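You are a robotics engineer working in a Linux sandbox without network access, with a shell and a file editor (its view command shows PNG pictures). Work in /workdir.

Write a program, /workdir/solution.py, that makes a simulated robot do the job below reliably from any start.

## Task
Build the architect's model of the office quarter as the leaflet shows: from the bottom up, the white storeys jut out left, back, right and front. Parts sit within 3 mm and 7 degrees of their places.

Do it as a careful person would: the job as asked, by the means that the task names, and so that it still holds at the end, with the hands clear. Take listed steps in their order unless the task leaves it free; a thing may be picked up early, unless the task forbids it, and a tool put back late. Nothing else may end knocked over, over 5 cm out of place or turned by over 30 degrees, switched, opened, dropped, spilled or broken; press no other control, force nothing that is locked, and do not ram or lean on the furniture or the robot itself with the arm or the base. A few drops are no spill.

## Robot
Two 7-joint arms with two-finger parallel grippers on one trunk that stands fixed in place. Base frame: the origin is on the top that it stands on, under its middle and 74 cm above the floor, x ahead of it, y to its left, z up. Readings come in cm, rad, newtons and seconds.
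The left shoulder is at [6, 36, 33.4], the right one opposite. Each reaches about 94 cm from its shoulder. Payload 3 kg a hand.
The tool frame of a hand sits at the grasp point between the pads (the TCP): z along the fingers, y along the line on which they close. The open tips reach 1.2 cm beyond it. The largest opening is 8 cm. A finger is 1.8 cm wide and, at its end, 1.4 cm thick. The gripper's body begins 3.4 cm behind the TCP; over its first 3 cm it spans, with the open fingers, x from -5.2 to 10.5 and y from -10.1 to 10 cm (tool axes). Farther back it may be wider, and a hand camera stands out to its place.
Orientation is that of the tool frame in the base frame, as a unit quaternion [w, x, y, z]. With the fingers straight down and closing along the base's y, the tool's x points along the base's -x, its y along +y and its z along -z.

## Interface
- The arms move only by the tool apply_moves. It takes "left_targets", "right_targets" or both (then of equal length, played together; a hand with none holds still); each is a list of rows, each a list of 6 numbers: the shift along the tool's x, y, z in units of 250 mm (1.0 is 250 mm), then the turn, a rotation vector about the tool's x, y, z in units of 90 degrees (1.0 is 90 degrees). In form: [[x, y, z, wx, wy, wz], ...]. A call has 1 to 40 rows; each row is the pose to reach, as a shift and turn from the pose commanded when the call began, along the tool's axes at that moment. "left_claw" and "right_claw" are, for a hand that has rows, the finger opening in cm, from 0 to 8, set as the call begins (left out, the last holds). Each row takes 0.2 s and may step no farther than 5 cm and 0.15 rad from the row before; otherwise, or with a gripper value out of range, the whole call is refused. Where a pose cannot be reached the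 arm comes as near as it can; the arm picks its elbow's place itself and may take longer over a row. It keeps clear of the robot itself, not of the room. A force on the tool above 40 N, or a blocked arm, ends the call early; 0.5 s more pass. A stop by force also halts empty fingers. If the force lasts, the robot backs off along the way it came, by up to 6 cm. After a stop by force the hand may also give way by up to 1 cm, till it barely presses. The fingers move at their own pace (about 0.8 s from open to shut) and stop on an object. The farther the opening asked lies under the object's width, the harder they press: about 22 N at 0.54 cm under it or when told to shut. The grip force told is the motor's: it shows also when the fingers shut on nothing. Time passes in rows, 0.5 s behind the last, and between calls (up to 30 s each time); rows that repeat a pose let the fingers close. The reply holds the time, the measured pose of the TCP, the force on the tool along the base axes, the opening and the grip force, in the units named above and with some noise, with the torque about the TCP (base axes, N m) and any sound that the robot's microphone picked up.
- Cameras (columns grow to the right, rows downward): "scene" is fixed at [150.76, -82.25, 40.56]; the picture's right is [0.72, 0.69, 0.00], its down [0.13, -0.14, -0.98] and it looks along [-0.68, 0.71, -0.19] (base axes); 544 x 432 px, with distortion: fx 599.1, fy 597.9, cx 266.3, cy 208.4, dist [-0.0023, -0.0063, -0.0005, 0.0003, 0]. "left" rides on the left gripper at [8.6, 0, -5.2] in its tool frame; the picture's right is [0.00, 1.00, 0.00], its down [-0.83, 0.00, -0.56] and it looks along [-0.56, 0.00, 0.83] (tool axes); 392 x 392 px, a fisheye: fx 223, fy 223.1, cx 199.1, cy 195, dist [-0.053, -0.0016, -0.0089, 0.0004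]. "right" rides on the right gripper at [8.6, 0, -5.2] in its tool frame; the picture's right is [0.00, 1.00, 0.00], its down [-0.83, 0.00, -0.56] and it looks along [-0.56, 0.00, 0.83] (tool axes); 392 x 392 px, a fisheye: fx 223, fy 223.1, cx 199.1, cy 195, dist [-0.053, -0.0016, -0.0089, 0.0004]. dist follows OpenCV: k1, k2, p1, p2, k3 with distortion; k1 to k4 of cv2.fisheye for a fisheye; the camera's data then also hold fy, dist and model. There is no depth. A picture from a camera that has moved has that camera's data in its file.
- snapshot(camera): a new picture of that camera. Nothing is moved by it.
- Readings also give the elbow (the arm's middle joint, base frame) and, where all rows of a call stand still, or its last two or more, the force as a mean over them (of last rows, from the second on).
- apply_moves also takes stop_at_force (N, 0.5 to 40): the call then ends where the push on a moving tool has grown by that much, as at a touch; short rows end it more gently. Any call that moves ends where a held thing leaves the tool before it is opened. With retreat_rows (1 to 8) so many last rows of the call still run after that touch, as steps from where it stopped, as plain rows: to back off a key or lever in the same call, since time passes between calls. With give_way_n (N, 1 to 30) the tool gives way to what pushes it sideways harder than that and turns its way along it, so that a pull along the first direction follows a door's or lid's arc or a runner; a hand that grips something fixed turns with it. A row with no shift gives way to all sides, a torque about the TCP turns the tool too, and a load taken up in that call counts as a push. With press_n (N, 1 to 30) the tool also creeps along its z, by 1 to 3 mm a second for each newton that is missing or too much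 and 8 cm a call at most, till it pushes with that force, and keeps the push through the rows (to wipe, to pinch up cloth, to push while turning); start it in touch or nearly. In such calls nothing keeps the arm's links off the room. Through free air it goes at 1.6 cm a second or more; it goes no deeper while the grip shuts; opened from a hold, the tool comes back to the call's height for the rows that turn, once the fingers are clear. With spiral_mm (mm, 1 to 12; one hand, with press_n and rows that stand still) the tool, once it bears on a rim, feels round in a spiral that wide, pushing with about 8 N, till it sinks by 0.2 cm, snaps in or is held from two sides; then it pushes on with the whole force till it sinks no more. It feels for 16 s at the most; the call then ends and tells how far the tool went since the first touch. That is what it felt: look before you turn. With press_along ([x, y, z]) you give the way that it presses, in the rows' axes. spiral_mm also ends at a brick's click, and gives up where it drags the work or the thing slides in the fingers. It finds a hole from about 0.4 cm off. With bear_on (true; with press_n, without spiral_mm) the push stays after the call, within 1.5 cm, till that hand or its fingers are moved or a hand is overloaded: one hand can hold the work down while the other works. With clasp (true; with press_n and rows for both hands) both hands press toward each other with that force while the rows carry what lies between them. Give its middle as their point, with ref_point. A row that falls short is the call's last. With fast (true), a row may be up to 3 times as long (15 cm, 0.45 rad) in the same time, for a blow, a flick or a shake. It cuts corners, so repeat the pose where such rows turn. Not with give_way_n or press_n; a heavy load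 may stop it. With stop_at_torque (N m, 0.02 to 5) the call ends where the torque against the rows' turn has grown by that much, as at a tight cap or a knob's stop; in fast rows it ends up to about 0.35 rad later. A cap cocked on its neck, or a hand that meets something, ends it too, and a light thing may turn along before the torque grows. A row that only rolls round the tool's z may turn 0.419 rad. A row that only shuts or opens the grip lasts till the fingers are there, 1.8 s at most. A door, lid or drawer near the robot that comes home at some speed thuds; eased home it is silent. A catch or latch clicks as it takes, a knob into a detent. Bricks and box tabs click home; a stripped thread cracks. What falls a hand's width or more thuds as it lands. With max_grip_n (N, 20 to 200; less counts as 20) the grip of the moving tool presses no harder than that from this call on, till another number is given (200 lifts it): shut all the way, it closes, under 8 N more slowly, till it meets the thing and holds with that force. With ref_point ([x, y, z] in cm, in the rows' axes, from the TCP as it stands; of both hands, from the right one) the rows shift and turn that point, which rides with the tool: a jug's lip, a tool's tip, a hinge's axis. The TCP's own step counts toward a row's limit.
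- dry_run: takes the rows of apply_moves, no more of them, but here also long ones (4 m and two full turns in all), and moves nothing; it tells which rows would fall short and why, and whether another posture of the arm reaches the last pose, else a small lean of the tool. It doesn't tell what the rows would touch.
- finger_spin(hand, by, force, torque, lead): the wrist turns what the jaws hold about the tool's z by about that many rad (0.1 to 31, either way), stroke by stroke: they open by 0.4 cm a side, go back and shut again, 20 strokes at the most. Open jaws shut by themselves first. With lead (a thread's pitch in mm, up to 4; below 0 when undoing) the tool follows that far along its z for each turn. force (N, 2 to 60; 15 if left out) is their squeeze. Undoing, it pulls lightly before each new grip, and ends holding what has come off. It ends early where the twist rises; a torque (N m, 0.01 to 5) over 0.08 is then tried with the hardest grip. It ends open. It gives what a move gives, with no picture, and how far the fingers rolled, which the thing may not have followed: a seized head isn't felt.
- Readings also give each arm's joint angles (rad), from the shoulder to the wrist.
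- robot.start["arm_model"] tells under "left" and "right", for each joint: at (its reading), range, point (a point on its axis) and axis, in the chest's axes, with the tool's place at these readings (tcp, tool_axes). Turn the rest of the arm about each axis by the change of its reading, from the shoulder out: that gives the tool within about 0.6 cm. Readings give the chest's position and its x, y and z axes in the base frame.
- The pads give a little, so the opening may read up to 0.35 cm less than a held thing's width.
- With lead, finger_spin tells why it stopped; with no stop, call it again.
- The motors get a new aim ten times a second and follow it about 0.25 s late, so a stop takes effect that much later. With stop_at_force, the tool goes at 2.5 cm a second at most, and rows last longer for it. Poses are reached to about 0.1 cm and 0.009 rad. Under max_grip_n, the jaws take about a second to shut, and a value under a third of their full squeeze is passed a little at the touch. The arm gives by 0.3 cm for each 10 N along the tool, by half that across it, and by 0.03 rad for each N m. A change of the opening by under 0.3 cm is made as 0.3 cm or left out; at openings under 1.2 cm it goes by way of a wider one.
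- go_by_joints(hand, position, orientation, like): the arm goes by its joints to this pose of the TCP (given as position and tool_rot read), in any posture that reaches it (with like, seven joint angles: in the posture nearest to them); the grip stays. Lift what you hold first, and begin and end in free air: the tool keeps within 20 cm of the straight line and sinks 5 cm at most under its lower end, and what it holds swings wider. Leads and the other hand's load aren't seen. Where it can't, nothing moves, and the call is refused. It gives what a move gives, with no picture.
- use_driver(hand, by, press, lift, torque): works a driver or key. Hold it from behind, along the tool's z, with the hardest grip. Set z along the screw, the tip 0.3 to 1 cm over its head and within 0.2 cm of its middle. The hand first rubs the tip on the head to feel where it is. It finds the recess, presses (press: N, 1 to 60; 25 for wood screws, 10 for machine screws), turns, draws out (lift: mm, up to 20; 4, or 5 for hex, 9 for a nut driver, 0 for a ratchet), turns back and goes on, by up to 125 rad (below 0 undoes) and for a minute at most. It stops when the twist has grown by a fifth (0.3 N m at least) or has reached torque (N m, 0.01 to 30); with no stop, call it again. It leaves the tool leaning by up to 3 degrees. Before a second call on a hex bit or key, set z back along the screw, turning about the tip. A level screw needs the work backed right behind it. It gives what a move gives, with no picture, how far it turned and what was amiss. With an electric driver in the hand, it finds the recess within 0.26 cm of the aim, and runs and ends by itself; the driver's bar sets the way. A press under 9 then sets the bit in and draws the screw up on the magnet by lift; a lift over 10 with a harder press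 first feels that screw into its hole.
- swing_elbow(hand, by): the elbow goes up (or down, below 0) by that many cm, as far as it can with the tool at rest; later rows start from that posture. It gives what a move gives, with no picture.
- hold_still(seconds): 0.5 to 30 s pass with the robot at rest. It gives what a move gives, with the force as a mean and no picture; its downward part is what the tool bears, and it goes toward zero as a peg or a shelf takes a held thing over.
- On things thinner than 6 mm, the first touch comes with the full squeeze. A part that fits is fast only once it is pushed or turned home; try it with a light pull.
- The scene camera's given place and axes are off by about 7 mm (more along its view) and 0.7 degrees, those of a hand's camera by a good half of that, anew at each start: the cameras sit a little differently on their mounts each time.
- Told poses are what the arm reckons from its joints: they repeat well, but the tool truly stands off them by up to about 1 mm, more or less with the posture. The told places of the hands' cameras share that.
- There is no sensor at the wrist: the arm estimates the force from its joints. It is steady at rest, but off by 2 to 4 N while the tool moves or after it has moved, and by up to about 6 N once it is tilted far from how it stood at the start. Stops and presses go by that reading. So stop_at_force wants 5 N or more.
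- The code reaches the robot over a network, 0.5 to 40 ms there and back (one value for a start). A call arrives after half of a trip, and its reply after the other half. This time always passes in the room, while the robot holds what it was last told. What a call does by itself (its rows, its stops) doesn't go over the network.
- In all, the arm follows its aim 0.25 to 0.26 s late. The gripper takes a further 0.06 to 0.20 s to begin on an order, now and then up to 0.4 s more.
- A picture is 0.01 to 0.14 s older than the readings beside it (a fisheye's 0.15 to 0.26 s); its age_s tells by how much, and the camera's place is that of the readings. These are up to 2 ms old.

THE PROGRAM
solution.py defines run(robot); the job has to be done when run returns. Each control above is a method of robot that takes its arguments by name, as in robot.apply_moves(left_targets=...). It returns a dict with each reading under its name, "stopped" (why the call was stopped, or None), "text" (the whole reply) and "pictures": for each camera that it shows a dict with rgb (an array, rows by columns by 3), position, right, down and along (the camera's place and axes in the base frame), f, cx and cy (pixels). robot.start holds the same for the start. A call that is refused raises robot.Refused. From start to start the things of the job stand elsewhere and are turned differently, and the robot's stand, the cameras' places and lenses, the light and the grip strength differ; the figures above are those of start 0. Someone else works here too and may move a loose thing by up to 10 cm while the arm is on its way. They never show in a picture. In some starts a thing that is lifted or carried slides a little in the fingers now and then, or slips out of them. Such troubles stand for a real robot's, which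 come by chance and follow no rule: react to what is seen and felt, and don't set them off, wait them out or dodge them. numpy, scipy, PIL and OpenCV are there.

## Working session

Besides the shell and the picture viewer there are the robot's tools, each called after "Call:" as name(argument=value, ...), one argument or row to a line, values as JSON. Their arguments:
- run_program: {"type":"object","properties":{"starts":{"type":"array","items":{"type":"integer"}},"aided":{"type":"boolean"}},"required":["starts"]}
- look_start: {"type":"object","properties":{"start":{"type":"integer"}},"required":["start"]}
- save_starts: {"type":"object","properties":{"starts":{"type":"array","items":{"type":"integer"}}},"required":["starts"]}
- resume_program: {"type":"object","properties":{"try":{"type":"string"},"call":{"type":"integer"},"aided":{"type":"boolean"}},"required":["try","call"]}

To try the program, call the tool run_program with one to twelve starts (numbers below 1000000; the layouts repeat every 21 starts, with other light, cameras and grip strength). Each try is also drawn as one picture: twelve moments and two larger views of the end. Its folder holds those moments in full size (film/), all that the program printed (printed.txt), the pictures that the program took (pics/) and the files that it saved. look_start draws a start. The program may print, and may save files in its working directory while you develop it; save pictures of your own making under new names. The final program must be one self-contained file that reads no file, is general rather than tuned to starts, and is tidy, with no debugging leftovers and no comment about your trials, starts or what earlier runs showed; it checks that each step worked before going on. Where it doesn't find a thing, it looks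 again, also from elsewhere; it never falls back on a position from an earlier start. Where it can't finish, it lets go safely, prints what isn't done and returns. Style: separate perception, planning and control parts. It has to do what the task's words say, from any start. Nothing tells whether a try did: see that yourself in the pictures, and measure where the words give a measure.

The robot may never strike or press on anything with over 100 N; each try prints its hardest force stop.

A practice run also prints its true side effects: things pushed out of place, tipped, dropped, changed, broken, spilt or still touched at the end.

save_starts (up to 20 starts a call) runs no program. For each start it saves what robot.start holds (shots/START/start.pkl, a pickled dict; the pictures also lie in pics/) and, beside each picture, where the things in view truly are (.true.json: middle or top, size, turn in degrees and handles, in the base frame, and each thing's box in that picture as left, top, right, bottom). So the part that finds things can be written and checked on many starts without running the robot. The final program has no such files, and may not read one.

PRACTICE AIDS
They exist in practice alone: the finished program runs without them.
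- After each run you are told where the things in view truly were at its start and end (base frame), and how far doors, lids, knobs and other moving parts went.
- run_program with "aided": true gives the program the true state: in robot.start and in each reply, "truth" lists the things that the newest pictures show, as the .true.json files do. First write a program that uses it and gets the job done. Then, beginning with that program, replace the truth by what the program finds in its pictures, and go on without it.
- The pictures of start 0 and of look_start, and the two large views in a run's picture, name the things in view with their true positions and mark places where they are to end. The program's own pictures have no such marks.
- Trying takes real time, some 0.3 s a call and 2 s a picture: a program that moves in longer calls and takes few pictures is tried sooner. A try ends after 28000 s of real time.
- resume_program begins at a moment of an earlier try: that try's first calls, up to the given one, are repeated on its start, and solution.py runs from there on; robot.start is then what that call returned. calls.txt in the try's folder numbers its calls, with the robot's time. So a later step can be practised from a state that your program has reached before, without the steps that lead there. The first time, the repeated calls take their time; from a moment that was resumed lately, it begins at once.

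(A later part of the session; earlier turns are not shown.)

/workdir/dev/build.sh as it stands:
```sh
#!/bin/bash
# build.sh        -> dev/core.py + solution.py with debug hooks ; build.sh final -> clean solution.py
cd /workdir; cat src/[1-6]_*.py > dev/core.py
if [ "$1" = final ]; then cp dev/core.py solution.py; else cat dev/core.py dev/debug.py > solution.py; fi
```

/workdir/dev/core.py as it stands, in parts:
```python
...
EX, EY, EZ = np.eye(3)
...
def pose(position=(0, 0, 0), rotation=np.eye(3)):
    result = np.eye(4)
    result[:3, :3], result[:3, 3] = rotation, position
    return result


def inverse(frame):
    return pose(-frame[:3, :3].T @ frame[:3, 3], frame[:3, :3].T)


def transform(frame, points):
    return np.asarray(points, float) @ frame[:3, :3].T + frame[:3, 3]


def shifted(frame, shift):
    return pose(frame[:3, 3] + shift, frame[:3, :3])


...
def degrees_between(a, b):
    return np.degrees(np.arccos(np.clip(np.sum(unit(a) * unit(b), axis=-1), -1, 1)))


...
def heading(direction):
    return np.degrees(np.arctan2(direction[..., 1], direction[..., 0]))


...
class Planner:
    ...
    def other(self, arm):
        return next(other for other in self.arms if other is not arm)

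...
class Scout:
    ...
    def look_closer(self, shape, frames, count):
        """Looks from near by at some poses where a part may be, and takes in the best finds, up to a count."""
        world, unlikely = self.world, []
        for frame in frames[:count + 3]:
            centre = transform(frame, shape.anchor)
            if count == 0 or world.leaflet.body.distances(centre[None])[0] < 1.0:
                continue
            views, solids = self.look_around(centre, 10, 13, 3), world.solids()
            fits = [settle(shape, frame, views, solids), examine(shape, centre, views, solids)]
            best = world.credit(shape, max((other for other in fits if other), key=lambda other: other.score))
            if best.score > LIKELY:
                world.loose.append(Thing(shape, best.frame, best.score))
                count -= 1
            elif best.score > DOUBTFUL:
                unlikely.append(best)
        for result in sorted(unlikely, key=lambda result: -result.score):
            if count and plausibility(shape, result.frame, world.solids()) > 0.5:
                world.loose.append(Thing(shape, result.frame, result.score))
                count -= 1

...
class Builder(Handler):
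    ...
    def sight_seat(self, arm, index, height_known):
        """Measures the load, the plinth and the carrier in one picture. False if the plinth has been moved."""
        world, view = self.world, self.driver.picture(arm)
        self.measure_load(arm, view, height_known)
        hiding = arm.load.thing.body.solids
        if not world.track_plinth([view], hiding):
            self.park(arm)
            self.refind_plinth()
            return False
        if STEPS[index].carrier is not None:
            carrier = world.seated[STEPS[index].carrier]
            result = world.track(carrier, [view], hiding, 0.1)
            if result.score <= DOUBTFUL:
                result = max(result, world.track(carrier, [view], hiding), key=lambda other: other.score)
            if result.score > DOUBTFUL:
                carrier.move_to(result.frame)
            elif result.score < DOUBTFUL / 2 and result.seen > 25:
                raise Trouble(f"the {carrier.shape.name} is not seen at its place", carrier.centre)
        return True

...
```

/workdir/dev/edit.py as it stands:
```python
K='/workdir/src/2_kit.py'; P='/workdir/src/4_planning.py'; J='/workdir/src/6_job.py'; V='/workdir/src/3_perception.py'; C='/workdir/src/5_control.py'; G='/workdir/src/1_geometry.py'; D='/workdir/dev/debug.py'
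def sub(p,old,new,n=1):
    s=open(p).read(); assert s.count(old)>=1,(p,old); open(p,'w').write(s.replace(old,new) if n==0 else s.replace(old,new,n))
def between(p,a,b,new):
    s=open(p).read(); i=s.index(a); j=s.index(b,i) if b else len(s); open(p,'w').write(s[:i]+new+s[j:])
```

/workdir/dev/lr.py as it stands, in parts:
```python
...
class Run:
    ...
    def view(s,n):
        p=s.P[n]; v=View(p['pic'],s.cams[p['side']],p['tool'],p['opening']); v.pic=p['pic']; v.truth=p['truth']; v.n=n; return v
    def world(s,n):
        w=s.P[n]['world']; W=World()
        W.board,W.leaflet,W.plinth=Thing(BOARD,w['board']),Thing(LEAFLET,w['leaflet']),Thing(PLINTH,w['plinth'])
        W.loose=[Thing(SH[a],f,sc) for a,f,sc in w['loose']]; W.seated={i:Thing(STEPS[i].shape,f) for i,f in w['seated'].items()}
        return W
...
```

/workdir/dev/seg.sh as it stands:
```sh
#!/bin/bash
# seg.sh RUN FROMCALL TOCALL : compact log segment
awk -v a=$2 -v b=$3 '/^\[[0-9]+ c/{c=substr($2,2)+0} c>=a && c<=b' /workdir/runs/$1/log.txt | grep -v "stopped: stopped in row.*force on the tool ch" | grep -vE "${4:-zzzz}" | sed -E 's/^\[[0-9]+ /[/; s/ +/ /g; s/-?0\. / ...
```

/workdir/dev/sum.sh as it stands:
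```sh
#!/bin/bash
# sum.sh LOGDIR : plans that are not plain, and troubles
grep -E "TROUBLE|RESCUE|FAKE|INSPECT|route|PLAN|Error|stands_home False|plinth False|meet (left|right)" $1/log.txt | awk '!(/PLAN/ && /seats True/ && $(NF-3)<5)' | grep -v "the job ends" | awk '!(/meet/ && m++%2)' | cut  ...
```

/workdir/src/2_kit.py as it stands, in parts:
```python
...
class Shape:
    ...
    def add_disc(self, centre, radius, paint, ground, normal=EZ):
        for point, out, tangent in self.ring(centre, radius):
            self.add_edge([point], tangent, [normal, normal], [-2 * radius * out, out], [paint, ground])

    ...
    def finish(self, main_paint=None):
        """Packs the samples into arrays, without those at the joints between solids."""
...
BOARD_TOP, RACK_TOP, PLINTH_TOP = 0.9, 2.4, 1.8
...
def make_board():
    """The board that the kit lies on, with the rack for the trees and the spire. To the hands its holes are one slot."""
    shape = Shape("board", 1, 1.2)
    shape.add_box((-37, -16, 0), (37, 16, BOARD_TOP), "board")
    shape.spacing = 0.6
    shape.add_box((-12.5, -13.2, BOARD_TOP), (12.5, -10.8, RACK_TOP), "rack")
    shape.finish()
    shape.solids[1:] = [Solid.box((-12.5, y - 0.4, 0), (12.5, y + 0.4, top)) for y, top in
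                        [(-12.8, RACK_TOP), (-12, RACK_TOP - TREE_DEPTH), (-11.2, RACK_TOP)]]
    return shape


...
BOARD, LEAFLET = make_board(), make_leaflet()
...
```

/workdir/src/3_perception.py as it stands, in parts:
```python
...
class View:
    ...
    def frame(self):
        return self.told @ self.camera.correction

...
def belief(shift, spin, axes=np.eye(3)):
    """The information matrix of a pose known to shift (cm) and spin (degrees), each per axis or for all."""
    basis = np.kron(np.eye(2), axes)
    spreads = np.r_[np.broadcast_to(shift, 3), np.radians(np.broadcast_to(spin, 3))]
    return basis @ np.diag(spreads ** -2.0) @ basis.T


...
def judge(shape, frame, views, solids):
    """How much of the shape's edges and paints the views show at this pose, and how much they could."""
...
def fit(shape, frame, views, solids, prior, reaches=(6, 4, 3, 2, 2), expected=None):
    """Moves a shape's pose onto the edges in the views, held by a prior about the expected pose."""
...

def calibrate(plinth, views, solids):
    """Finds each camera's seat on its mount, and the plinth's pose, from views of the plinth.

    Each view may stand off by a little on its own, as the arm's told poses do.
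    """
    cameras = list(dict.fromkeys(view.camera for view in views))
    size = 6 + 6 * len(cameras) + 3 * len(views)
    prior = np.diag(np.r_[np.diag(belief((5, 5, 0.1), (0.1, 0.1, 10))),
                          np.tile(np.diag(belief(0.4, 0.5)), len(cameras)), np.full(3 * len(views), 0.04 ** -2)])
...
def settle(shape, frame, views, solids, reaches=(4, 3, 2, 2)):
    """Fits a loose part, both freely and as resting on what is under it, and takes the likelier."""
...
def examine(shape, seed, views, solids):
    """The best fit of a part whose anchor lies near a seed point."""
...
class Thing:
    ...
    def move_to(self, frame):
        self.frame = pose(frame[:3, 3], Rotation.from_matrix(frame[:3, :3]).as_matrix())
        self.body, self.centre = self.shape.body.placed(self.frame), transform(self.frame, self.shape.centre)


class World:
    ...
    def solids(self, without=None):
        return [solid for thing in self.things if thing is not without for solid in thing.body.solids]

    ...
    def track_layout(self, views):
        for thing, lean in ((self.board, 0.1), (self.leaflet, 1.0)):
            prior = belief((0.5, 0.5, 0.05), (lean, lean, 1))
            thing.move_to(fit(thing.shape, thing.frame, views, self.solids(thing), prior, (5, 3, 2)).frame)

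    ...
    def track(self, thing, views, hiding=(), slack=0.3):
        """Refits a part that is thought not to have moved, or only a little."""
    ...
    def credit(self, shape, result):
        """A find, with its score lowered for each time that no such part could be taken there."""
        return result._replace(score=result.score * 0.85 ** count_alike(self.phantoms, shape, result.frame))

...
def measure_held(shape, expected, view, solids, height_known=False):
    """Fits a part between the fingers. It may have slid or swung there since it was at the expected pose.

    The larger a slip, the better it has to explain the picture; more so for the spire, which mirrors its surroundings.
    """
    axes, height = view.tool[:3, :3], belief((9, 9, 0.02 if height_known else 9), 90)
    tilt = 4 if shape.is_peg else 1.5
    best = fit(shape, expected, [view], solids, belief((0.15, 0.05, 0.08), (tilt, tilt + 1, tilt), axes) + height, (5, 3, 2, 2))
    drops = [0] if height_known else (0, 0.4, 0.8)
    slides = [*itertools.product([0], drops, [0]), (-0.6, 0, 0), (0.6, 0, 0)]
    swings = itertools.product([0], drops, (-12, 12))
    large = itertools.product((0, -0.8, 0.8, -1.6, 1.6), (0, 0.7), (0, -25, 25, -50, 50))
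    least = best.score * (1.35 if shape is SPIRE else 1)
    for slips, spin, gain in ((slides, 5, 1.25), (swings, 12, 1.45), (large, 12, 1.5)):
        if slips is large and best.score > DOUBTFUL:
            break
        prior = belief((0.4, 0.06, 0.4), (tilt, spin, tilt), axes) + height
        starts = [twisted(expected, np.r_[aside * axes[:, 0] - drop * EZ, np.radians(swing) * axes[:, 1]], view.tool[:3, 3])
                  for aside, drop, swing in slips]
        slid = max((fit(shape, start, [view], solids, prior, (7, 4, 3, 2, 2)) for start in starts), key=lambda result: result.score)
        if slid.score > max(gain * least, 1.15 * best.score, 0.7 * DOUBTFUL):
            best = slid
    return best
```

```bash
cd /workdir/dev; cat > /tmp/e.py <<'EOF'
from edit import *
sub(K,'''RACK_TOP), "rack")
    shape.finish()''','''RACK_TOP), "rack")
    for x in 5.5 * np.arange(-2, 3):
        shape.add_disc((x, -12, RACK_TOP), 0.3, "hole", "rack")
    shape.finish()''')
EOF
PYTHONPATH=. python3 /tmp/e.py; cd ..; bash dev/build.sh; cd dev; cat > t_board.py <<'EOF'
from lr import *
from multiprocessing import Pool
def one(d):
    r=Run(d); ns=[n for n,p in enumerate(r.P) if 'survey' in p['caller'] and ('find_layout' in p['caller'] or 'survey_views' in p['caller'])]
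    last=max(ns); W=r.world(min(last+1,len(r.P)-1)); W.loose=[]
    first=r.P[max(n for n in ns if 'find_layout' in r.P[n]['caller'])+1]['world']['board']
    old=W.board.frame.copy(); W.board.move_to(first); views=[r.view(n) for n in ns]
    W.track_layout(views); res=judge(BOARD,W.board.frame,views,W.solids(W.board))
    out=[]
    for dx in (-3,-1.5,-0.7,0.7,1.5,3):
        x=fit(BOARD,W.board.frame@pose((dx,0,0)),views,W.solids(W.board),belief((0.5,0.5,0.05),(0.1,0.1,1)),(5,3,2)); out.append('%.1f:%.2f'%((inverse(W.board.frame)@x.frame)[0,3],x.score))
    return '%s first %s old %s new %s yaw %.1f score %.2f plinth %s  %s'%(d[-11:],first[:2,3].round(1),old[:2,3].round(2),W.board.frame[:2,3].round(2),heading(W.board.frame[:3,0]),res.score,W.plinth.frame[:2,3].round(1),' '.join(out))
if __name__=='__main__':
    for l in Pool(2).imap(one,sorted(glob.glob('/workdir/runs/01[25]_*'))): print(l)
EOF
OMP_NUM_THREADS=1 python3 t_board.py
```

```text
012_start12 first [52.8 10.2] old [52.93 10.48] new [52.94 10.89] yaw 90.0 score 0.37 plinth [48.4 10.9]  -3.1:0.26 -1.4:0.27 -0.0:0.37 0.0:0.37 1.2:0.27 3.0:0.26
012_start13 first [53.2 13.1] old [53.43 12.98] new [53.44 12.86] yaw 90.1 score 0.41 plinth [49.  12.9]  -3.0:0.29 -1.3:0.30 -0.0:0.41 0.0:0.41 1.4:0.30 2.9:0.29
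012_start14 first [53.2 11.6] old [53.42 11.6 ] new [53.42 12.03] yaw 90.2 score 0.39 plinth [48.9 12. ]  -3.2:0.27 -1.5:0.29 -0.0:0.39 0.0:0.39 1.4:0.30 3.0:0.30
012_start15 first [53.3  9.7] old [53.35  9.81] new [53.34 10.22] yaw 93.3 score 0.33 plinth [51.5  9.2]  -3.0:0.24 -1.2:0.24 -0.0:0.33 0.0:0.33 1.4:0.25 3.1:0.23
012_start16 first [52.7 15.1] old [52.76 15.02] new [52.76 15.42] yaw 89.9 score 0.40 plinth [48.3 15.5]  -3.1:0.28 -1.4:0.29 -0.0:0.40 0.0:0.40 1.6:0.30 3.0:0.28
012_start17 first [53.5 12.3] old [53.53 12.35] new [53.54 12.83] yaw 89.9 score 0.38 plinth [49.  12.8]  -2.9:0.26 -1.2:0.28 -0.0:0.38 0.0:0.38 1.3:0.28 3.0:0.27
012_start18 first [53.2 15.5] old [53.46 15.46] new [53.47 15.5 ] yaw 89.8 score 0.27 plinth [49.  12.8]  -2.7:0.36 -2.0:0.28 -0.8:0.27 0.8:0.27 1.8:0.28 2.8:0.32
012_start19 first [53.4 12.8] old [53.5  12.42] new [53.5  12.83] yaw 89.9 score 0.36 plinth [49.  12.8]  -3.0:0.26 -1.5:0.27 -0.0:0.36 0.0:0.36 1.6:0.27 2.9:0.26
012_start20 first [53.7  8.4] old [53.74  8.61] new [53.76  9.05] yaw 88.6 score 0.41 plinth [49.2  9.1]  -3.0:0.29 -1.3:0.30 -0.0:0.41 0.0:0.41 1.5:0.30 3.0:0.30
/012_start3 first [53.7 11.6] old [53.8  12.28] new [53.81 12.09] yaw 90.4 score 0.32 plinth [49.3 12.7]  -3.0:0.28 -1.2:0.30 -0.4:0.30 0.6:0.40 1.2:0.32 2.8:0.30
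/012_start5 first [52.7 11.3] old [52.89 11.66] new [52.9  12.07] yaw 89.4 score 0.38 plinth [48.4 12.1]  -3.1:0.27 -1.6:0.28 0.0:0.39 0.0:0.39 1.4:0.28 3.0:0.28
/012_start9 first [53.8  8.4] old [53.69  8.07] new [53.69  7.93] yaw 87.7 score 0.40 plinth [49.2  8.1]  -2.9:0.27 -1.2:0.28 -0.0:0.40 -0.0:0.40 1.5:0.29 3.1:0.28
015_start21 first [53.4 12.2] old [53.45 12.39] new [53.46 12.77] yaw 90.0 score 0.41 plinth [49.  12.8]  -3.0:0.29 -1.3:0.30 -0.0:0.41 0.0:0.41 1.2:0.30 3.0:0.30
015_start25 first [51.9 15.9] old [51.94 15.65] new [51.96 16.03] yaw 88.9 score 0.36 plinth [47.5 16.1]  -3.0:0.25 -1.3:0.25 -0.0:0.36 0.0:0.36 1.6:0.26 3.0:0.26
015_start27 first [53.8 12.2] old [53.45 12.42] new [53.46 12.83] yaw 90.0 score 0.40 plinth [49.  12.8]  -2.9:0.28 -1.3:0.30 -0.0:0.40 0.0:0.40 1.3:0.30 2.8:0.29
015_start28 first [53.9 12.2] old [53.49 12.35] new [53.5  12.78] yaw 90.0 score 0.43 plinth [49.  12.8]  -3.0:0.29 -1.6:0.30 -0.0:0.43 0.0:0.43 1.6:0.31 3.0:0.29
015_start29 first [48.9 18.2] old [48.63 18.23] new [48.63 18.62] yaw 90.9 score 0.36 plinth [44.1 18.5]  -3.1:0.27 -1.3:0.28 -0.0:0.36 0.0:0.36 1.6:0.28 3.1:0.27
015_start30 first [54.   7.7] old [53.65  7.49] new [53.67  7.88] yaw 87.7 score 0.42 plinth [49.2  8. ]  -3.0:0.29 -1.3:0.31 -0.0:0.42 0.0:0.42 1.3:0.31 2.9:0.31
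015_start31 first [53.6 12.9] old [53.62 13.06] new [53.63 12.93] yaw 89.6 score 0.35 plinth [47.6  9.2]  -3.0:0.22 -1.3:0.24 -0.0:0.35 0.0:0.35 1.5:0.25 3.1:0.24
015_start35 first [53.4 11.2] old [53.4  11.54] new [53.4  11.97] yaw 90.2 score 0.37 plinth [48.9 12. ]  -3.0:0.26 -1.2:0.26 -0.0:0.37 0.0:0.37 1.3:0.27 3.0:0.27
015_start36 first [53.4 10.4] old [53.26 10.4 ] new [53.29 10.27] yaw 93.4 score 0.33 plinth [51.5  9.2]  -3.0:0.23 -1.3:0.24 -0.0:0.33 0.0:0.33 1.4:0.25 3.1:0.23
015_start37 first [52.7 14.7] old [52.83 14.98] new [52.84 15.4 ] yaw 89.9 score 0.42 plinth [48.3 15.4]  -3.0:0.30 -1.4:0.31 0.0:0.42 0.0:0.42 1.4:0.31 3.0:0.30
015_start38 first [53.6 12.6] old [53.45 12.41] new [53.45 12.84] yaw 90.0 score 0.38 plinth [48.9 12.8]  -2.9:0.26 -1.3:0.28 -0.0:0.39 0.0:0.39 1.3:0.28 2.9:0.27
015_start39 first [53.8 12.7] old [53.47 12.46] new [53.48 12.83] yaw 90.0 score 0.39 plinth [49.  12.8]  -3.1:0.27 -1.3:0.28 -0.0:0.39 0.0:0.39 1.4:0.29 3.0:0.30
```

```bash
cd /workdir/dev; cat > /tmp/e.py <<'EOF'
from edit import *
between(V,'    def track_layout(self, views):','    def move_plinth','''    def track_layout(self, views):
        """Refits the board and the leaflet. Few of their edges run across them, so several shifts along them are tried."""
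        for thing, lean in ((self.board, 0.1), (self.leaflet, 1.0)):
            prior, solids = belief((0.5, 0.5, 0.05), (lean, lean, 1)), self.solids(thing)
            fits = [fit(thing.shape, thing.frame @ pose(0.7 * step * EX), views, solids, prior, (5, 3, 2)) for step in range(-6, 7)]
            thing.move_to(max(fits, key=lambda result: result.score).frame)

''')
EOF
PYTHONPATH=. python3 /tmp/e.py; cd ..; bash dev/build.sh; cd dev; cat > t_board.py <<'EOF'
from lr import *
import time
from multiprocessing import Pool
def one(d):
    r=Run(d); ns=[n for n,p in enumerate(r.P) if 'survey' in p['caller'] and ('find_layout' in p['caller'] or 'survey_views' in p['caller'])]
    last=max(ns); W=r.world(min(last+1,len(r.P)-1)); W.loose=[]
    w=r.P[max(n for n in ns if 'find_layout' in r.P[n]['caller'])+1]['world']
    old=W.leaflet.frame.copy(); W.board.move_to(w['board']); W.leaflet.move_to(w['leaflet']); views=[r.view(n) for n in ns]
    t=time.process_time(); W.track_layout(views); t=time.process_time()-t; res=judge(BOARD,W.board.frame,views,W.solids(W.board))
    T=[t for p in r.P[:30] for t in p['truth'] or [] if 'leaflet' in t['name']]
    return '%s board %s %.2f | leaflet old %s %.2f new %s %.2f  %.1fs %s'%(d[-11:],W.board.frame[:2,3].round(2),res.score,old[:3,3].round(2),judge(LEAFLET,old,views,W.solids(W.leaflet)).score,W.leaflet.frame[:3,3].round(2),judge(LEAFLET,W.leaflet.frame,views,W.solids(W.leaflet)).score,t,T and (transform(W.leaflet.frame,LEAFLET.centre)-T[0]['centre']).round(2))
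if __name__=='__main__':
    for l in Pool(2).imap(one,sorted(glob.glob('/workdir/runs/01[25]_*'))): print(l)
EOF
OMP_NUM_THREADS=1 python3 t_board.py
```

```text
012_start12 board [52.94 10.9 ] 0.37 | leaflet old [30.33  5.77  0.62] 0.57 new [30.33  5.77  0.62] 0.57  4.7s []
012_start13 board [53.44 12.86] 0.41 | leaflet old [32.08  6.35  0.62] 0.62 new [32.08  6.35  0.62] 0.62  4.7s []
012_start14 board [53.42 12.03] 0.39 | leaflet old [30.32  7.49  0.64] 0.56 new [30.32  7.48  0.64] 0.56  4.5s []
012_start15 board [53.34 10.22] 0.33 | leaflet old [30.17  8.15  0.66] 0.59 new [30.17  8.15  0.66] 0.59  4.8s []
012_start16 board [52.76 15.42] 0.40 | leaflet old [30.26  5.9   0.64] 0.54 new [30.26  5.9   0.64] 0.54  4.7s []
012_start17 board [53.54 12.83] 0.38 | leaflet old [34.06 11.68  0.67] 0.20 new [34.06 11.68  0.67] 0.20  4.9s []
012_start18 board [53.45 12.78] 0.36 | leaflet old [32.69  0.91  0.68] 0.39 new [32.74  1.71  0.68] 0.48  4.7s []
012_start19 board [53.5  12.83] 0.36 | leaflet old [33.06 14.34  0.62] 0.44 new [33.06 14.34  0.62] 0.44  4.4s []
012_start20 board [53.76  9.05] 0.41 | leaflet old [31.58  6.77  0.73] 0.55 new [31.58  6.77  0.73] 0.55  5.1s []
/012_start3 board [53.81 12.71] 0.40 | leaflet old [32.5   2.3   0.69] 0.59 new [32.5   2.3   0.69] 0.59  4.1s []
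/012_start5 board [52.9  12.09] 0.38 | leaflet old [31.38  8.97  0.66] 0.44 new [31.38  8.97  0.66] 0.44  5.0s []
/012_start9 board [53.69  7.93] 0.40 | leaflet old [33.7   7.8   0.65] 0.55 new [33.7   7.79  0.65] 0.55  5.1s []
015_start21 board [53.46 12.79] 0.41 | leaflet old [33.74 20.84  0.53] 0.48 new [33.74 20.85  0.53] 0.48  4.5s []
015_start25 board [51.96 16.03] 0.36 | leaflet old [30.9   3.61  0.52] 0.60 new [30.9   3.61  0.52] 0.60  5.0s []
015_start27 board [53.46 12.84] 0.40 | leaflet old [29.77  4.49  0.67] 0.51 new [29.77  4.49  0.67] 0.51  4.6s []
015_start28 board [53.5  12.78] 0.43 | leaflet old [29.45  7.43  0.69] 0.62 new [29.46  7.45  0.7 ] 0.63  4.3s []
015_start29 board [48.63 18.63] 0.36 | leaflet old [29.89  6.44  0.53] 0.55 new [29.89  6.44  0.53] 0.55  4.2s []
015_start30 board [53.67  7.88] 0.42 | leaflet old [33.67  7.75  0.61] 0.54 new [33.67  7.75  0.61] 0.54  5.2s []
015_start31 board [53.63 12.93] 0.35 | leaflet old [29.5   7.4   0.64] 0.30 new [29.5   7.4   0.64] 0.30  3.9s []
015_start35 board [53.4  11.97] 0.37 | leaflet old [30.33  7.53  0.72] 0.54 new [30.33  7.53  0.72] 0.54  5.0s []
015_start36 board [53.29 10.27] 0.33 | leaflet old [30.12  8.11  0.67] 0.60 new [30.12  8.11  0.67] 0.60  3.9s []
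015_start37 board [52.84 15.42] 0.42 | leaflet old [30.35  5.85  0.57] 0.64 new [30.35  5.85  0.57] 0.64  4.3s []
015_start38 board [53.45 12.84] 0.39 | leaflet old [34.55 11.6   0.58] 0.48 new [34.55 11.6   0.58] 0.48  4.9s []
015_start39 board [53.48 12.84] 0.39 | leaflet old [33.14  1.83  0.72] 0.34 new [33.14  1.83  0.72] 0.34  4.4s []
```

```bash
cd /workdir/dev; cat > t_x.py <<'EOF'
from lr import *
import time
from multiprocessing import Pool
def one(d):
    r=Run(d); ns=[n for n,p in enumerate(r.P) if 'survey' in p['caller'] and ('find_layout' in p['caller'] or 'survey_views' in p['caller'])]
    last=max(ns); W=r.world(min(last+1,len(r.P)-1)); W.loose=[]
    views=[r.view(n) for n in ns]; out=[]
    for dx in (-0.7,0,0.7):
      for dy in (-1.2,-0.6,0,0.6,1.2):
        f=shifted(W.leaflet.frame@pose((dx,0,0)),(dy,0,0))
        x=fit(LEAFLET,f,views,W.solids(W.leaflet),belief((0.5,0.5,0.05),(1,1,1)),(5,3,2)); out.append((round(x.score,2),dx,dy,x.frame[:3,3].round(2),round(heading(x.frame[:3,0]),1),round(degrees_between(x.frame[:3,2],EZ),1)))
    out.sort(key=lambda o:-o[0])
    return d+' '+fs0(W.leaflet.frame)+''.join('\n   '+str(o) for o in out[:3])
def fs0(f): return '%s yaw %.1f lean %.1f'%(f[:3,3].round(2),heading(f[:3,0]),degrees_between(f[:3,2],EZ))
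if __name__=='__main__':
    for l in Pool(2).imap(one,['012_start17','015_start38','015_start31','015_start39','012_start18']): print(l)
EOF
OMP_NUM_THREADS=1 python3 t_x.py
```

```text
012_start17 [34.06 11.68  0.67] yaw 89.4 lean 29.6
   (np.float64(0.44), 0, 0.6, array([34.64, 11.55,  0.69]), np.float64(89.8), np.float64(29.8))
   (np.float64(0.39), 0.7, 0.6, array([34.65, 11.8 ,  0.7 ]), np.float64(89.8), np.float64(29.8))
   (np.float64(0.35), -0.7, 0.6, array([34.66, 11.25,  0.7 ]), np.float64(89.5), np.float64(30.0))
015_start38 [34.55 11.6   0.58] yaw 89.9 lean 29.5
   (np.float64(0.48), 0, -0.6, array([34.52, 11.58,  0.55]), np.float64(89.8), np.float64(29.5))
   (np.float64(0.48), 0, 0, array([34.55, 11.61,  0.57]), np.float64(89.9), np.float64(29.5))
   (np.float64(0.39), -0.7, 0, array([34.55, 10.95,  0.58]), np.float64(89.9), np.float64(29.6))
015_start31 [29.5   7.4   0.64] yaw 86.7 lean 29.8
   (np.float64(0.59), 0, -1.2, array([28.91,  7.62,  0.71]), np.float64(86.5), np.float64(30.3))
   (np.float64(0.59), 0, -0.6, array([28.9 ,  7.62,  0.69]), np.float64(86.5), np.float64(30.1))
   (np.float64(0.59), 0.7, -1.2, array([28.92,  7.63,  0.72]), np.float64(86.5), np.float64(30.4))
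015_start39 [33.14  1.83  0.72] yaw 87.3 lean 30.1
   (np.float64(0.58), 0, -0.6, array([32.73,  1.75,  0.67]), np.float64(86.3), np.float64(30.0))
   (np.float64(0.58), 0, 0, array([32.73,  1.75,  0.65]), np.float64(86.3), np.float64(29.8))
   (np.float64(0.58), 0.7, -0.6, array([32.74,  1.76,  0.68]), np.float64(86.4), np.float64(30.0))
012_start18 [32.69  0.91  0.68] yaw 86.4 lean 29.9
   (np.float64(0.48), 0.7, 0, array([32.74,  1.71,  0.68]), np.float64(86.3), np.float64(29.9))
   (np.float64(0.39), 0, 0, array([32.68,  0.91,  0.68]), np.float64(86.4), np.float64(29.9))
   (np.float64(0.36), -0.7, 0, array([32.66,  0.46,  0.67]), np.float64(86.2), np.float64(29.8))
```

```bash
cd /workdir/dev; cat > /tmp/e.py <<'EOF'
from edit import *
between(V,'    def track_layout(self, views):','    def move_plinth','''    def track_layout(self, views):
        """Refits the board and the leaflet. Their edges are easily mixed up, so the fit starts from many shifts."""
        for thing, lean, across in ((self.board, 0.1, [0]), (self.leaflet, 1.0, [-0.6, 0, 0.6])):
            prior, solids = belief((0.5, 0.5, 0.05), (lean, lean, 1)), self.solids(thing)
            starts = [shifted(thing.frame @ pose(0.7 * step * EX), shift * EX) for step in range(-6, 7) for shift in across]
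            thing.move_to(best_of(fit(thing.shape, start, views, solids, prior, (5, 3, 2)) for start in starts).frame)

''')
sub(V,'def calibrate(plinth, views, solids):','''def best_of(fits):
    """The fit with the highest score, or None if there is none."""
    return max(filter(None, fits), key=lambda result: result.score, default=None)


def calibrate(plinth, views, solids):''')
sub(V,'slid = max((fit(shape, start, [view], solids, prior, (7, 4, 3, 2, 2)) for start in starts), key=lambda result: result.score)','slid = best_of(fit(shape, start, [view], solids, prior, (7, 4, 3, 2, 2)) for start in starts)')
sub(J,'''            fits = [settle(shape, frame, views, solids), examine(shape, centre, views, solids)]
            best = world.credit(shape, max((other for other in fits if other), key=lambda other: other.score))''','''            best = world.credit(shape, best_of([settle(shape, frame, views, solids), examine(shape, centre, views, solids)]))''')
sub(J,'result = max(result, world.track(carrier, [view], hiding), key=lambda other: other.score)','result = best_of([result, world.track(carrier, [view], hiding)])')
EOF
PYTHONPATH=. python3 /tmp/e.py; cd ..; bash dev/build.sh; grep -n "key=lambda result: result.score\|key=lambda other" src/*; sed -n '/^def draw/,/^class Thing/p' src/3_perception.py
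```

```text
src/3_perception.py:317:    return max(filter(None, fits), key=lambda result: result.score, default=None)
src/3_perception.py:479:    return max(fits, key=lambda result: result.score)
src/3_perception.py:510:        best = max(fits, key=lambda result: result.score)
src/3_perception.py:517:    return max([best, *others], key=lambda result: result.score * (1.15 if result.frame[2, 2] > 0.8 else 1))
src/3_perception.py:592:    return max(fits, key=lambda result: result.score)
def draw(weights, count):
    """Indices of count samples, spread over the weights."""
    total = np.cumsum(weights + 1e-9)
    return np.searchsorted(total, (np.arange(count) + 0.5) / count * total[-1])


@lru_cache(maxsize=None)
def template(shape, direction):
    """A fixed number of edge points, tangents, spots and paints, as seen from a direction in the shape's frame."""
    eye = shape.anchor + unit(direction) * (20 + shape.radius)
    points, tangents, _, _, weights = edge_samples(shape, eye)
    edges, spots = draw(weights, 48 + 4 * int(shape.radius)), draw(spot_weights(shape, eye), 16 + 2 * int(shape.radius))
    return points[edges] - shape.anchor, tangents[edges], shape.spot_points[spots] - shape.anchor, shape.spot_paints[spots]


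def rate_poses(shape, rotations, anchors, views):
    """Rough scores, by rotation and anchor place, of the shape in the views. The places lie close together."""
    middle = anchors.mean(0)
    edges = colour = 0.0
    for view in views:
        directions = np.rint(4 * unit(view.eye - middle) @ rotations).astype(int)
        points, tangents, spots, paints = map(np.array, zip(*(template(shape, tuple(d)) for d in directions.tolist())))
        points, tangents, spots = (vectors @ rotations.transpose(0, 2, 1) for vectors in (points, tangents, spots))
        pixels = view.project(middle + points)
        run = view.project(middle + points + 0.05 * tangents) - pixels
        layers = np.rint(np.arctan2(-run[..., 0], run[..., 1]) / np.pi * EDGE_DIRECTIONS).astype(int) % EDGE_DIRECTIONS
        height, width = view.rgb.shape[:2]
        shifts = np.rint(view.project(anchors) - view.project(middle)).astype(int) @ [1, width]

        def mean_of(maps, layers, pixels):
            shown = view.covers(pixels, 10)
            index = np.where(shown, layers * height * width + np.rint(pixels).astype(int) @ [1, width], 0)
            values = maps.take(index[..., None] + shifts, mode="clip").astype(np.float32)
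            return np.einsum("rm,rmn->rn", (shown / (shown.sum(1, keepdims=True) + 5) / 255).astype(np.float32), values)

        used, paint_layers = np.unique(paints, return_inverse=True)
        edges = edges + mean_of(view.edge_maps, layers, pixels)
        colour = colour + mean_of(np.array([view.paint_map(paint) for paint in used]),
                                  paint_layers.reshape(paints.shape), view.project(middle + spots))
    return edges * colour / len(views) ** 2


def best_poses(shape, rotations, middles, reach, step, views):
    """For each rotation the best score and anchor place, out of squares of places about the middles."""
    squares = [grid(middle, reach, step) for middle in middles]
    scores, places = np.hstack([rate_poses(shape, rotations, square, views) for square in squares]), np.vstack(squares)
    lowest = (rotations[:, 2] @ (shape.corners - shape.anchor).T).min(1)
    scores *= lowest[:, None] + places[:, 2] > -0.6
    return scores.max(1), places[scores.argmax(1)]


def anchored(shape, anchor, rotation):
    return pose(anchor - rotation @ shape.anchor, rotation)


@lru_cache(maxsize=None)
def rest_rotations(shape):
    """Rotations in which a part may lie about: on any face or, if it is round, with its axis any way."""
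    step = np.degrees(0.6 / shape.radius)
    if shape.is_round:
        step *= 1 if shape.is_peg else 2
        return np.vstack([yaws(step / max(np.sin(np.radians(lean)), 0.01)) @ turn(EX, lean)
                          for lean in np.arange(0, 181, 15 if shape.is_peg else 30)])
    faces = [np.eye(3), turn(EX, 180), turn(EX, 90), turn(EY, 90), turn(EY, -90)][:4 if shape.symmetry < 4 else 3]
    return np.vstack([yaws(step, end=360 / (shape.symmetry if index < 2 else 1)) @ face for index, face in enumerate(faces)])


def lookalikes(shape, frame):
    """The poses that leave most of the shape's edges where they are: turned over, or slid along its length."""
    turns = [turn(EX, 180)] + [turn(EY, 180), turn(EZ, 180)] * (shape.symmetry == 1)
    slides = [-0.7, 0.7] * (shape.symmetry in (1, 2))
    return [frame @ anchored(shape, shape.anchor, rotation) for rotation in turns] + [frame @ pose(EX * slide) for slide in slides]


def best_views(views, point, solids, count):
    """The nearest views that show a point, from places that are not all alike."""
    views = [view for view in views if view.covers(view.project(point), 25) and view.sees(point[None], solids)[0]]
    chosen = []
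    while views and len(chosen) < count:
        def cost(view):
            ray = view.eye - point
            alike = max([np.exp(-degrees_between(ray, other.eye - point) / 12) for other in chosen], default=0)
            return np.linalg.norm(ray) * (1 + alike) / max(unit(ray)[2], 0.1)
        chosen.append(min(views, key=cost))
        views.remove(chosen[-1])
    return chosen


LEANS = np.array([np.eye(3)] + [turn((np.cos(a), np.sin(a), 0), lean) for lean, count in ((8, 6), (16, 10), (24, 12))
                                for a in np.arange(count) * 2 * np.pi / count])


def plausibility(shape, frame, solids):
    """Near 1 where a part rests on something, less where it would float, cut into things or tip over."""
    points = transform(frame, np.r_[shape.skin, [shape.anchor]])
    gaps = Body(solids + TABLE.solids).distances(points)
    floating, cutting = max(gaps.min() - 0.1, 0), max(-gaps.min() - 0.15, 0)
    support = cv2.convexHull(points[gaps < max(gaps.min(), 0) + 0.2, :2].astype(np.float32))
    tipping = max(-cv2.pointPolygonTest(support, tuple(points[-1, :2]), True) - 0.3, 0)
    return ((0.5 + 0.5 * np.exp(-(floating / 0.4) ** 2)) * (0.8 + 0.2 * np.exp(-(tipping / 0.4) ** 2))
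            * np.exp(-(cutting / 0.6) ** 2))


def levelled(shape, frame):
    """The pose turned so that the part lies on a face or stands, if it nearly does; else None."""
    axis = 2 if shape.is_round else np.abs(frame[2, :3]).argmax()
    up = frame[:3, axis] * np.sign(frame[2, axis])
    if degrees_between(up, EZ) > (50 if shape.is_round else 8):
        return None
    return anchored(shape, transform(frame, shape.anchor), rotation_onto(up, EZ) @ frame[:3, :3])


def settle(shape, frame, views, solids, reaches=(4, 3, 2, 2)):
    """Fits a loose part, both freely and as resting on what is under it, and takes the likelier."""
    def rated(result, bonus=1.0):
        return result._replace(score=result.score * plausibility(shape, result.frame, solids) * bonus)

    fits = [rated(fit(shape, frame, views, solids, belief(0.7, 12), reaches))]
    level = levelled(shape, fits[0].frame)
    for start, lean in [(fits[0].frame, 5)] + [(level, 0.1)] * (level is not None):
        grounds = [0, BOARD_TOP, BOARD_TOP + PLINTH_TOP] + [RACK_TOP - TREE_DEPTH] * (shape.is_peg and start is level)
        for rise in np.subtract(grounds, transform(start, shape.skin)[:, 2].min()):
            if abs(rise) < 0.5:
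                resting = fit(shape, raised(start, rise), views, solids, belief((0.7, 0.7, 0.03), (lean, lean, 12)), (3, 2))
                fits.append(rated(resting, 1.06 + 0.08 * shape.is_peg if start is level else 1.02))
    return max(fits, key=lambda result: result.score)


def distinct_best(shape, rotations, scores, degrees, count):
    """Indices of the best scores, with rotations that differ by so much, or give another outline."""
    scores, least = scores.copy(), max(0.06, 0.8 * scores.max())
    while count > 0 and scores.max() > least:
        index, count = scores.argmax(), count - 1
        yield index
        cosines = np.einsum("rij,ij->rj", rotations, rotations[index])
        scores[(cosines[:, 2] if shape.is_round else np.abs(cosines).min(1)) > np.cos(np.radians(degrees))] = 0


def guesses(shape, seed, views):
    """Likely poses of a part whose anchor lies near a seed point, the best first."""
    rotations = rest_rotations(shape)
    scores, anchors = best_poses(shape, rotations, [seed + EZ * z for z in (-0.9, 0, 0.9)], 1.5, 0.3, views[:3])
    for index in distinct_best(shape, rotations, scores, 30, 3):
        turned = np.vstack([LEANS @ turn(EZ, yaw) @ rotations[index] for yaw in (-6, 0, 6)])
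        levels = [anchors[index] + EZ * z for z in (-0.6, -0.3, 0, 0.3, 0.6)]
        fine, places = best_poses(shape, turned, levels, 0.45, 0.15, views[:3])
        for best in distinct_best(shape, turned, fine, 10, 3):
            yield anchored(shape, places[best], turned[best])


def examine(shape, seed, views, solids):
    """The best fit of a part whose anchor lies near a seed point."""
    views = best_views(views, seed + EZ, solids, 4)
    fits = []
    for frame in guesses(shape, seed, views) if len(views) > 1 else ():
        fits.append(settle(shape, frame, views, solids))
        best = max(fits, key=lambda result: result.score)
        likeness = max(result.edges * np.sqrt(result.colour) for result in fits)
        if best.score > SURE + (0.25 if shape.is_peg else 0.05) or likeness < DOUBTFUL - 0.2 + 0.06 * min(len(fits), 4):
            break
    if not fits or best.score < DOUBTFUL / 2:
        return None
    others = [settle(shape, frame, views, solids, (3, 2)) for frame in lookalikes(shape, best.frame)]
    return max([best, *others], key=lambda result: result.score * (1.15 if result.frame[2, 2] > 0.8 else 1))


class Search:
    """Looks for parts at the points of a space, in a set of views."""

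    def __init__(self, world, views, points):
        self.world, self.views, self.points = world, views, points
        self.sights = []
        for view in views:
            near = np.flatnonzero(unit(view.eye - points)[:, 2] > 0.7)
            near = near[view.sees(points[near])]
            weights = np.linalg.norm(points[near] - view.eye, axis=1) ** -4.0
            self.sights.append((near, np.rint(view.project(points[near])).astype(int), weights))

    def promise(self, shape):
        known = [thing for thing in self.world.things if thing is not self.world.board]
        total, weight = np.zeros((2, len(self.points)))
        for view, (near, pixels, weights) in zip(self.views, self.sights):
            total[near] += weights * view.seed_map(shape, known)[pixels[:, 1], pixels[:, 0]]
            weight[near] += weights
        return total / (weight + 40.0 ** -4)

    def find(self, shape, count):
        """Poses for parts of a kind apart from what is known, the best first. It stops once count of them are sure."""
        promise, solids = self.promise(shape), self.world.solids()
        index = np.flatnonzero(promise > 0.15 * promise.max())
        promise, points = promise[index], self.points[index]
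        for solid in solids:
            promise[solid.distance(points) < 0.3] = 0
        found, reach = [], 1.6 + 0.5 * shape.solids[0].radius
        for tried in range(45 + 10 * count):
            enough = SURE if tried < 14 + 6 * count else LIKELY
            if not promise.any() or sum(result.score > enough for result in found) >= count:
                break
            seed = points[promise.argmax()]
            promise[np.abs(points - seed).max(1) < 1.6] = 0
            result = examine(shape, seed, self.views, solids)
            result = result and self.world.credit(shape, result)
            if result is None or result.score < DOUBTFUL / 2:
                promise[np.linalg.norm((points - seed)[:, :2], axis=1) < reach] *= 0.7
            if result is None or result.score < DOUBTFUL:
                continue
            rivals = [other for other in found if same_place(shape, result.frame, other.frame)]
            if all(result.score > other.score for other in rivals):
                found = [other for other in found if not any(other is rival for rival in rivals)] + [result]
            gaps = shape.solids[0].distance(transform(inverse(result.frame), points))
            promise[gaps < 2.0] *= 0.5 if rivals or result.score > SURE else 0.8
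            promise[gaps < 1.0] *= result.score < SURE
        return sorted(found, key=lambda result: -result.score)


def beyond_doubt(shape, result):
    """Whether a find needs no closer look. From afar, slants of round parts are hard to tell, and so are sockets from studs."""
    if shape.is_peg:
        return shape is not SPIRE and result.score > SURE + 0.1
    return result.frame[2, 2] > 0.8 and result.score > SURE + 0.1 * shape.is_round


def same_place(shape, frame, other):
    """Whether two parts of a kind would cut into each other."""
    core = shape.anchor + 0.6 * (shape.solids[0].corners - shape.anchor)
    return shape.solids[0].distance(transform(inverse(other) @ frame, core)).min() < 0


def count_alike(things, shape, frame):
    """How many of the things are of a shape and at about a pose."""
    return sum(thing.shape is shape and same_place(shape, frame, thing.frame) for thing in things)


def scan(shape, rotations, middle, reach, views, solids, prior):
    """The best fit of a large thing whose anchor lies at the height of a middle, and within reach of it."""
    scores, anchors = best_poses(shape, rotations, grid(middle, reach, 3.0), 1.2, 0.6, views)
    fits = [fit(shape, anchored(shape, anchors[index], rotations[index]), views, solids, prior, (8, 6, 4, 3, 2, 2))
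            for index in np.argsort(-scores)[:6]]
    return max(fits, key=lambda result: result.score)


class Thing:
```

```bash
cd /workdir; bash dev/sum.sh runs/015_start35 | cut -c1-200 | head -70
```

```text
[205 c54 p22] route left None 1.0s [43.67 43.21 14.75]
[209 c54 p22] route left None 2.3s [49.99 50.   30.4 ]
[325 c64 p25] route left None 2.8s [42.71 38.97 11.09]
[330 c64 p25] route left None 2.7s [49.99 50.   30.4 ]
[399 c71 p27] route left None 2.7s [42.56 38.42 11.09]
[815 c127 p46] route left None 2.5s [68.23 46.87  9.64]
[818 c127 p46] route left None 2.6s [68.23 46.87  9.64]
[818 c127 p46] TROUBLE the left hand has no clear way None
[824 c127 p46] route left None 2.2s [57.11 42.53  9.64]
[827 c127 p46] route left None 2.8s [57.11 42.53  9.64]
[827 c127 p46] TROUBLE the left hand has no clear way None
[834 c127 p46] route left None 3.0s [57.27 44.93  9.64]
[838 c127 p46] route left None 3.1s [57.27 44.93  9.64]
[838 c127 p46] TROUBLE the left hand has no clear way None
[906 c132 p47] TROUBLE the hand met something on its way to the wing floor [57.11 42.54  2.27]
[950 c140 p51] route left None 3.1s [60.88 39.72 10.15]
[1217 c180 p60] route left None 2.4s [47.08 44.21  9.44]
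[1219 c180 p60] route left None 2.6s [49.99 50.   30.4 ]
[1740 c252 p76]   stands_home False [0.74 0.2  0.13] 52.6
[1777 c254 p77] TROUBLE the tree 1 cannot be seated as it is held None
[1777 c254 p77] PLAN tree cost 13.4 seats False 0.1s
[1922 c271 p84] PLAN tree cost 11.3 seats True 8.8s
      meet left c2.7 tcp [ 53.4 -12.   15. ] lean 55 yaw 100 w0.5 o2.3 hold [0.75 0.   0.75] 
[2223 c305 p92] PLAN tree cost 7.7 seats False 0.7s
[2223 c305 p92] PLAN tree cost 7.7 seats False 3.6s
[2343 c323 p96] PLAN tree cost 9.8 seats True 1.8s
      meet left c1.6 tcp [ 53.4 -12.   15. ] lean 48 yaw -82 w0.5 o2.3 hold [-0.33  0.    0.95] 
[2460 c344 p101] route left None 3.2s [49.99 50.   30.4 ]
[2602 c356 p104] PLAN tree cost 7.8 seats False 0.6s
[2602 c356 p104] PLAN tree cost 7.8 seats False 2.6s
[2723 c374 p108] PLAN tree cost 9.8 seats True 0.9s
      meet left c1.6 tcp [ 53.4 -12.   15. ] lean 48 yaw -82 w0.5 o2.3 hold [-0.33  0.    0.95] 
[2853 c395 p113] route left None 3.6s [49.99 50.   30.4 ]
[3006 c407 p116] PLAN tree cost 11.9 seats False 1.5s
[3006 c407 p116] PLAN tree cost 11.9 seats False 3.2s
[3140 c426 p120] PLAN tree cost 11.0 seats True 2.4s
      meet left c2.7 tcp [ 53.4 -12.   15. ] lean 48 yaw -82 w0.5 o2.3 hold [-0.78  0.    0.95] 
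[3254 c447 p125] route left None 3.5s [49.99 50.   30.4 ]
[3873 c510 p138] TROUBLE the storey slipped out of the fingers [ 62.73 -16.88  14.5 ]
[4487 c573 p154] PLAN spire cost 12.7 seats True 4.4s
[4491 c573 p154] route left None 3.8s [49.99 50.   30.4 ]
[4547 c579 p155] TROUBLE the spire is not where it was [73.22 23.03  0.79]
[4839 c615 p171] PLAN spire cost 12.5 seats True 3.1s
[4986 c631 p175]   stands_home False [ 0.5   0.2  -0.26] 12.6
[5643 c700 p192] TROUBLE the spire would not go home [45.43  5.85 17.6 ]
[5643 c700 p192] PLAN spire cost 5.6 seats False 0.1s
[6080 c757 p213] route left None 3.4s [43.38  2.96 22.84]
[6082 c757 p213] route left None 2.6s [49.99 50.   30.4 ]
[6153 c766 p215] PLAN spire cost 11.8 seats True 2.3s
      meet left c3.1 tcp [ 53.4 -12.   15. ] lean 48 yaw -107 w0.5 o2.3 hold [-0.78  0.   -0.2 ] 
[6221 c776 p217] route left None 2.5s [ 53.4  -12.    15.01]
    if DBG['calls'] > 800 or time.time() - DBG['t0'] > 6300: raise RuntimeError('debug limit')
RuntimeError: debug limit
```

```bash
cd /workdir; bash dev/seg.sh 015_start35 126 133 xxxx 210; echo; bash dev/seg.sh 015_start35 236 256 xxxx 210
```

```text
[c126 p46] look_closer 
 0.35 [70.49 23.16 0.77] lean 89.6 yaw 88.2 truth d [-0.01 -0.04 0.09] tilt 90/89.6 dyaw -0.0
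[c126 p46] ==== step 0 lower wing floor
[c126 p46] PLAN wing floor cost 2.6 seats True 1.3s
 pick left c0.9 tcp [68.23 46.87 2.64] lean 0 yaw 35 w4.4 o6.2 hold [0 0 1.73]
 drop left c1.6 tcp [42.9 18.77 4.45] lean 0 yaw -90 w4.4 o6.2 hold [0 0 1.73]
[c127 p46] route left None 2.5s [68.23 46.87 9.64]
[c127 p46] route left None 2.6s [68.23 46.87 9.64]
[c127 p46] TROUBLE the left hand has no clear way None
[c127 p46] ==== step 0 lower wing floor
[c127 p46] PLAN wing floor cost 2.7 seats True 3.7s
 pick left c1.1 tcp [57.11 42.53 2.64] lean 0 yaw 86 w4.4 o6.2 hold [0 0 1.73]
 drop left c1.6 tcp [42.9 18.77 4.45] lean 0 yaw -90 w4.4 o6.2 hold [0 0 1.73]
[c127 p46] route left None 2.2s [57.11 42.53 9.64]
[c127 p46] route left None 2.8s [57.11 42.53 9.64]
[c127 p46] TROUBLE the left hand has no clear way None
[c127 p46] ==== step 0 lower wing floor
[c127 p46] PLAN wing floor cost 3.1 seats True 4.2s
 pick left c1.8 tcp [57.27 44.93 2.64] lean 0 yaw 86 w4.4 o6.2 hold [-2.4 0 1.73]
 drop left c1.4 tcp [42.9 16.37 4.45] lean 0 yaw -90 w4.4 o6.2 hold [-2.4 0 1.73]
[c127 p46] route left None 3.0s [57.27 44.93 9.64]
[c127 p46] route left None 3.1s [57.27 44.93 9.64]
[c127 p46] TROUBLE the left hand has no clear way None
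[c127 p46] ==== step 0 lower wing floor
[c127 p46] PLAN wing floor cost 3.2 seats True 4.1s
 pick left c1.5 tcp [57.19 43.73 2.64] lean 0 yaw -94 w4.4 o6.2 hold [1.2 0 1.73]
 drop left c1.7 tcp [42.9 19.97 4.45] lean 0 yaw -90 w4.4 o6.2 hold [1.2 0 1.73]
[c129 p47] track wing floor score 0.49 (was 0.51) seen 143 moved [ 0.05 0 0.01 -0.23 -0.34 -0.08] truth d [ 0.07 -0.03 -0.03] tilt 0/0.4 dyaw 0.3
[c129 p47] track wing floor score 0.50 (was 0.46) seen 113 moved [ 0.01 0.01 0.01 -0.18 -0.02 -0.02] truth d [ 0.01 0.04 -0.03] tilt 0/0.2 dyaw 0.1
[c129 p47] track solar roof score 0.61 (was 0.63) seen 110 moved [ 0.05 0.1 -0.03 0.27 -0.68 0.14] truth d [0.04 0.07 0.07] tilt 0/0.4 dyaw 0.3
[c129 p47] track footbridge score 0.38 (was 0.39) seen 63 moved [-0.13 0.04 0 0.12 -0.03 -0.11] truth d [-0.12 -0.04 -0.06] tilt 0/0.1 dyaw -0.2
[c131 p47] feel True left to go [ 0 0 -1.47] F [ 0.4 -0.5 -0.9] 
[c132 p47] TROUBLE the hand met something on its way to the wing floor [57.11 42.54 2.27]

[c238 p72] plinth True 0.50 seen 262 [48.92 11.98 0.92] lean 0.0 yaw 90.0
[c238 p72] track footbridge score 0.56 (was 0.39) seen 57 moved [ 0.03 0.02 0 0.04 0.03 0.15] truth d [-0.05 0.03 -0.04] tilt 0/0.0 dyaw 0.3
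[c238 p72] confirm footbridge True [0.05 0.28]
[c238 p72] ==== step 6 tree 1
[c238 p72] PLAN tree cost 1.6 seats True 0.4s
 pick left c0.8 tcp [70.32 9.03 3.79] lean 0 yaw -22 w2.3 o4.1 hold [0 0 3.78]
 drop left c0.9 tcp [48.52 18.99 5.39] lean 0 yaw -165 w2.3 o4.1 hold [0 0 3.78]
[c240 p73] track tree score 0.44 (was 0.56) seen 34 moved [-0.01 0.05 0.01 -0.04 0.83 0.01] truth far
[c240 p73] track tree score 0.49 (was 0.50) seen 37 moved [-0.06 0 0 -0.45 -0.33 -0.23] truth d [-0.06 0.02 0.07] tilt 90/90.3 dyaw 0.0
[c240 p73] track tree score 0.47 (was 0.43) seen 48 moved [ 0.06 0.11 0.01 -0.24 0.23 -1.45] truth far
[c240 p73] track lobby block score 0.53 (was 0.57) seen 83 moved [-0.05 -0.04 0 0.63 -0.16 0.45] truth d [-0.07 -0.13 -0.05] tilt 0/0.7 dyaw 0.5
[c240 p73] track spire score 0.51 (was 0.35) seen 48 moved [0.03 0.1 0 0.02 0.75 0.44] truth d [0.02 0.07 0.1 ] tilt 90/90.4 dyaw 0.0
[c242 p73] feel False left to go [-0.02 -0.02 0 ] F [-0.5 -0.1 0.1] 
[c243 p74] track tree score 0.43 (was 0.56) seen 77 moved [-0.05 0.03 0.02 0.38 1.48 0.11] truth far
[c243 p74] track tree score 0.48 (was 0.50) seen 77 moved [-0.01 0.04 0 -0.52 -0.44 -0.16] truth d [-0.07 0.06 0.07] tilt 90/89.6 dyaw -0.0
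[c243 p74] track tree score 0.46 (was 0.43) seen 97 moved [-0.01 0.01 0.01 -0.52 -0.36 -1.24] truth far
[c243 p74] track lobby block score 0.53 (was 0.57) seen 83 moved [0 0 0 0.26 -0.17 0.07] truth d [-0.07 -0.13 -0.05] tilt 0/1.0 dyaw 0.5
[c243 p74] track spire score 0.50 (was 0.35) seen 48 moved [ 0 0.01 0 0 0.42 0.18] truth d [0.02 0.07 0.09] tilt 90/90.8 dyaw 0.0
[c245 p74] feel False left to go [0 0.03 0.02] F [-0.6 -1.8 0.4] 
[c246 p74] closed True 2.2 29.5
[c249 p75] held tree score 0.28 moved(tool) [-0.04 0.01 -0.03] [-0.67 0.09 -0.03] truth far
[c249 p75] plinth True 0.54 seen 218 [48.94 11.91 0.97] lean 0.0 yaw 90.0
[c251 p75] feel True left to go [-0.03 -0.01 -0.3 ] F [-1.4 -0.2 0.6] load [48.57 18.92 1.67] lean 0.1 yaw -165.0
[c251 p75] lower 0.00 
[c252 p76] plinth True 0.54 seen 156 [48.92 11.91 1.01] lean 0.0 yaw 90.0
[c252 p76] held tree score 0.20 moved(tool) [-1.69 0 -0.34] [ 0.34 -52.36 0.26] truth far
[c252 p76] stands_home False [0.74 0.2 0.13] 52.6
[c253 p76] relieved (np.float64(1.5999999999999956),) F -0.9
[c254 p77] held tree score 0.18 moved(tool) [0.01 0 0 ] [ 0.2 -0.24 0.26] truth far
[c254 p77] plinth True 0.55 seen 193 [48.91 11.91 0.99] lean 0.0 yaw 90.0
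[c254 p77] TROUBLE the tree 1 cannot be seated as it is held None
[c254 p77] PLAN tree cost 13.4 seats False 0.1s
 pick left c0.0 tcp [48.56 18.9 7.02] lean 1 yaw -165 w2.3 oNone hold [-0.32 -0.02 4.4 ]
 drop left c13.4 tcp [46.99 37. 5.3 ] lean 53 yaw 0 w2.3 o4.1 hold [-0.32 -0.02 4.4 ]
[c255 p77] stopped: stopped in row 26 (left hand): the held thing left the tool; .. w 26 (left hand): the held thing left the tool; the commanded pose is now the measured one
```

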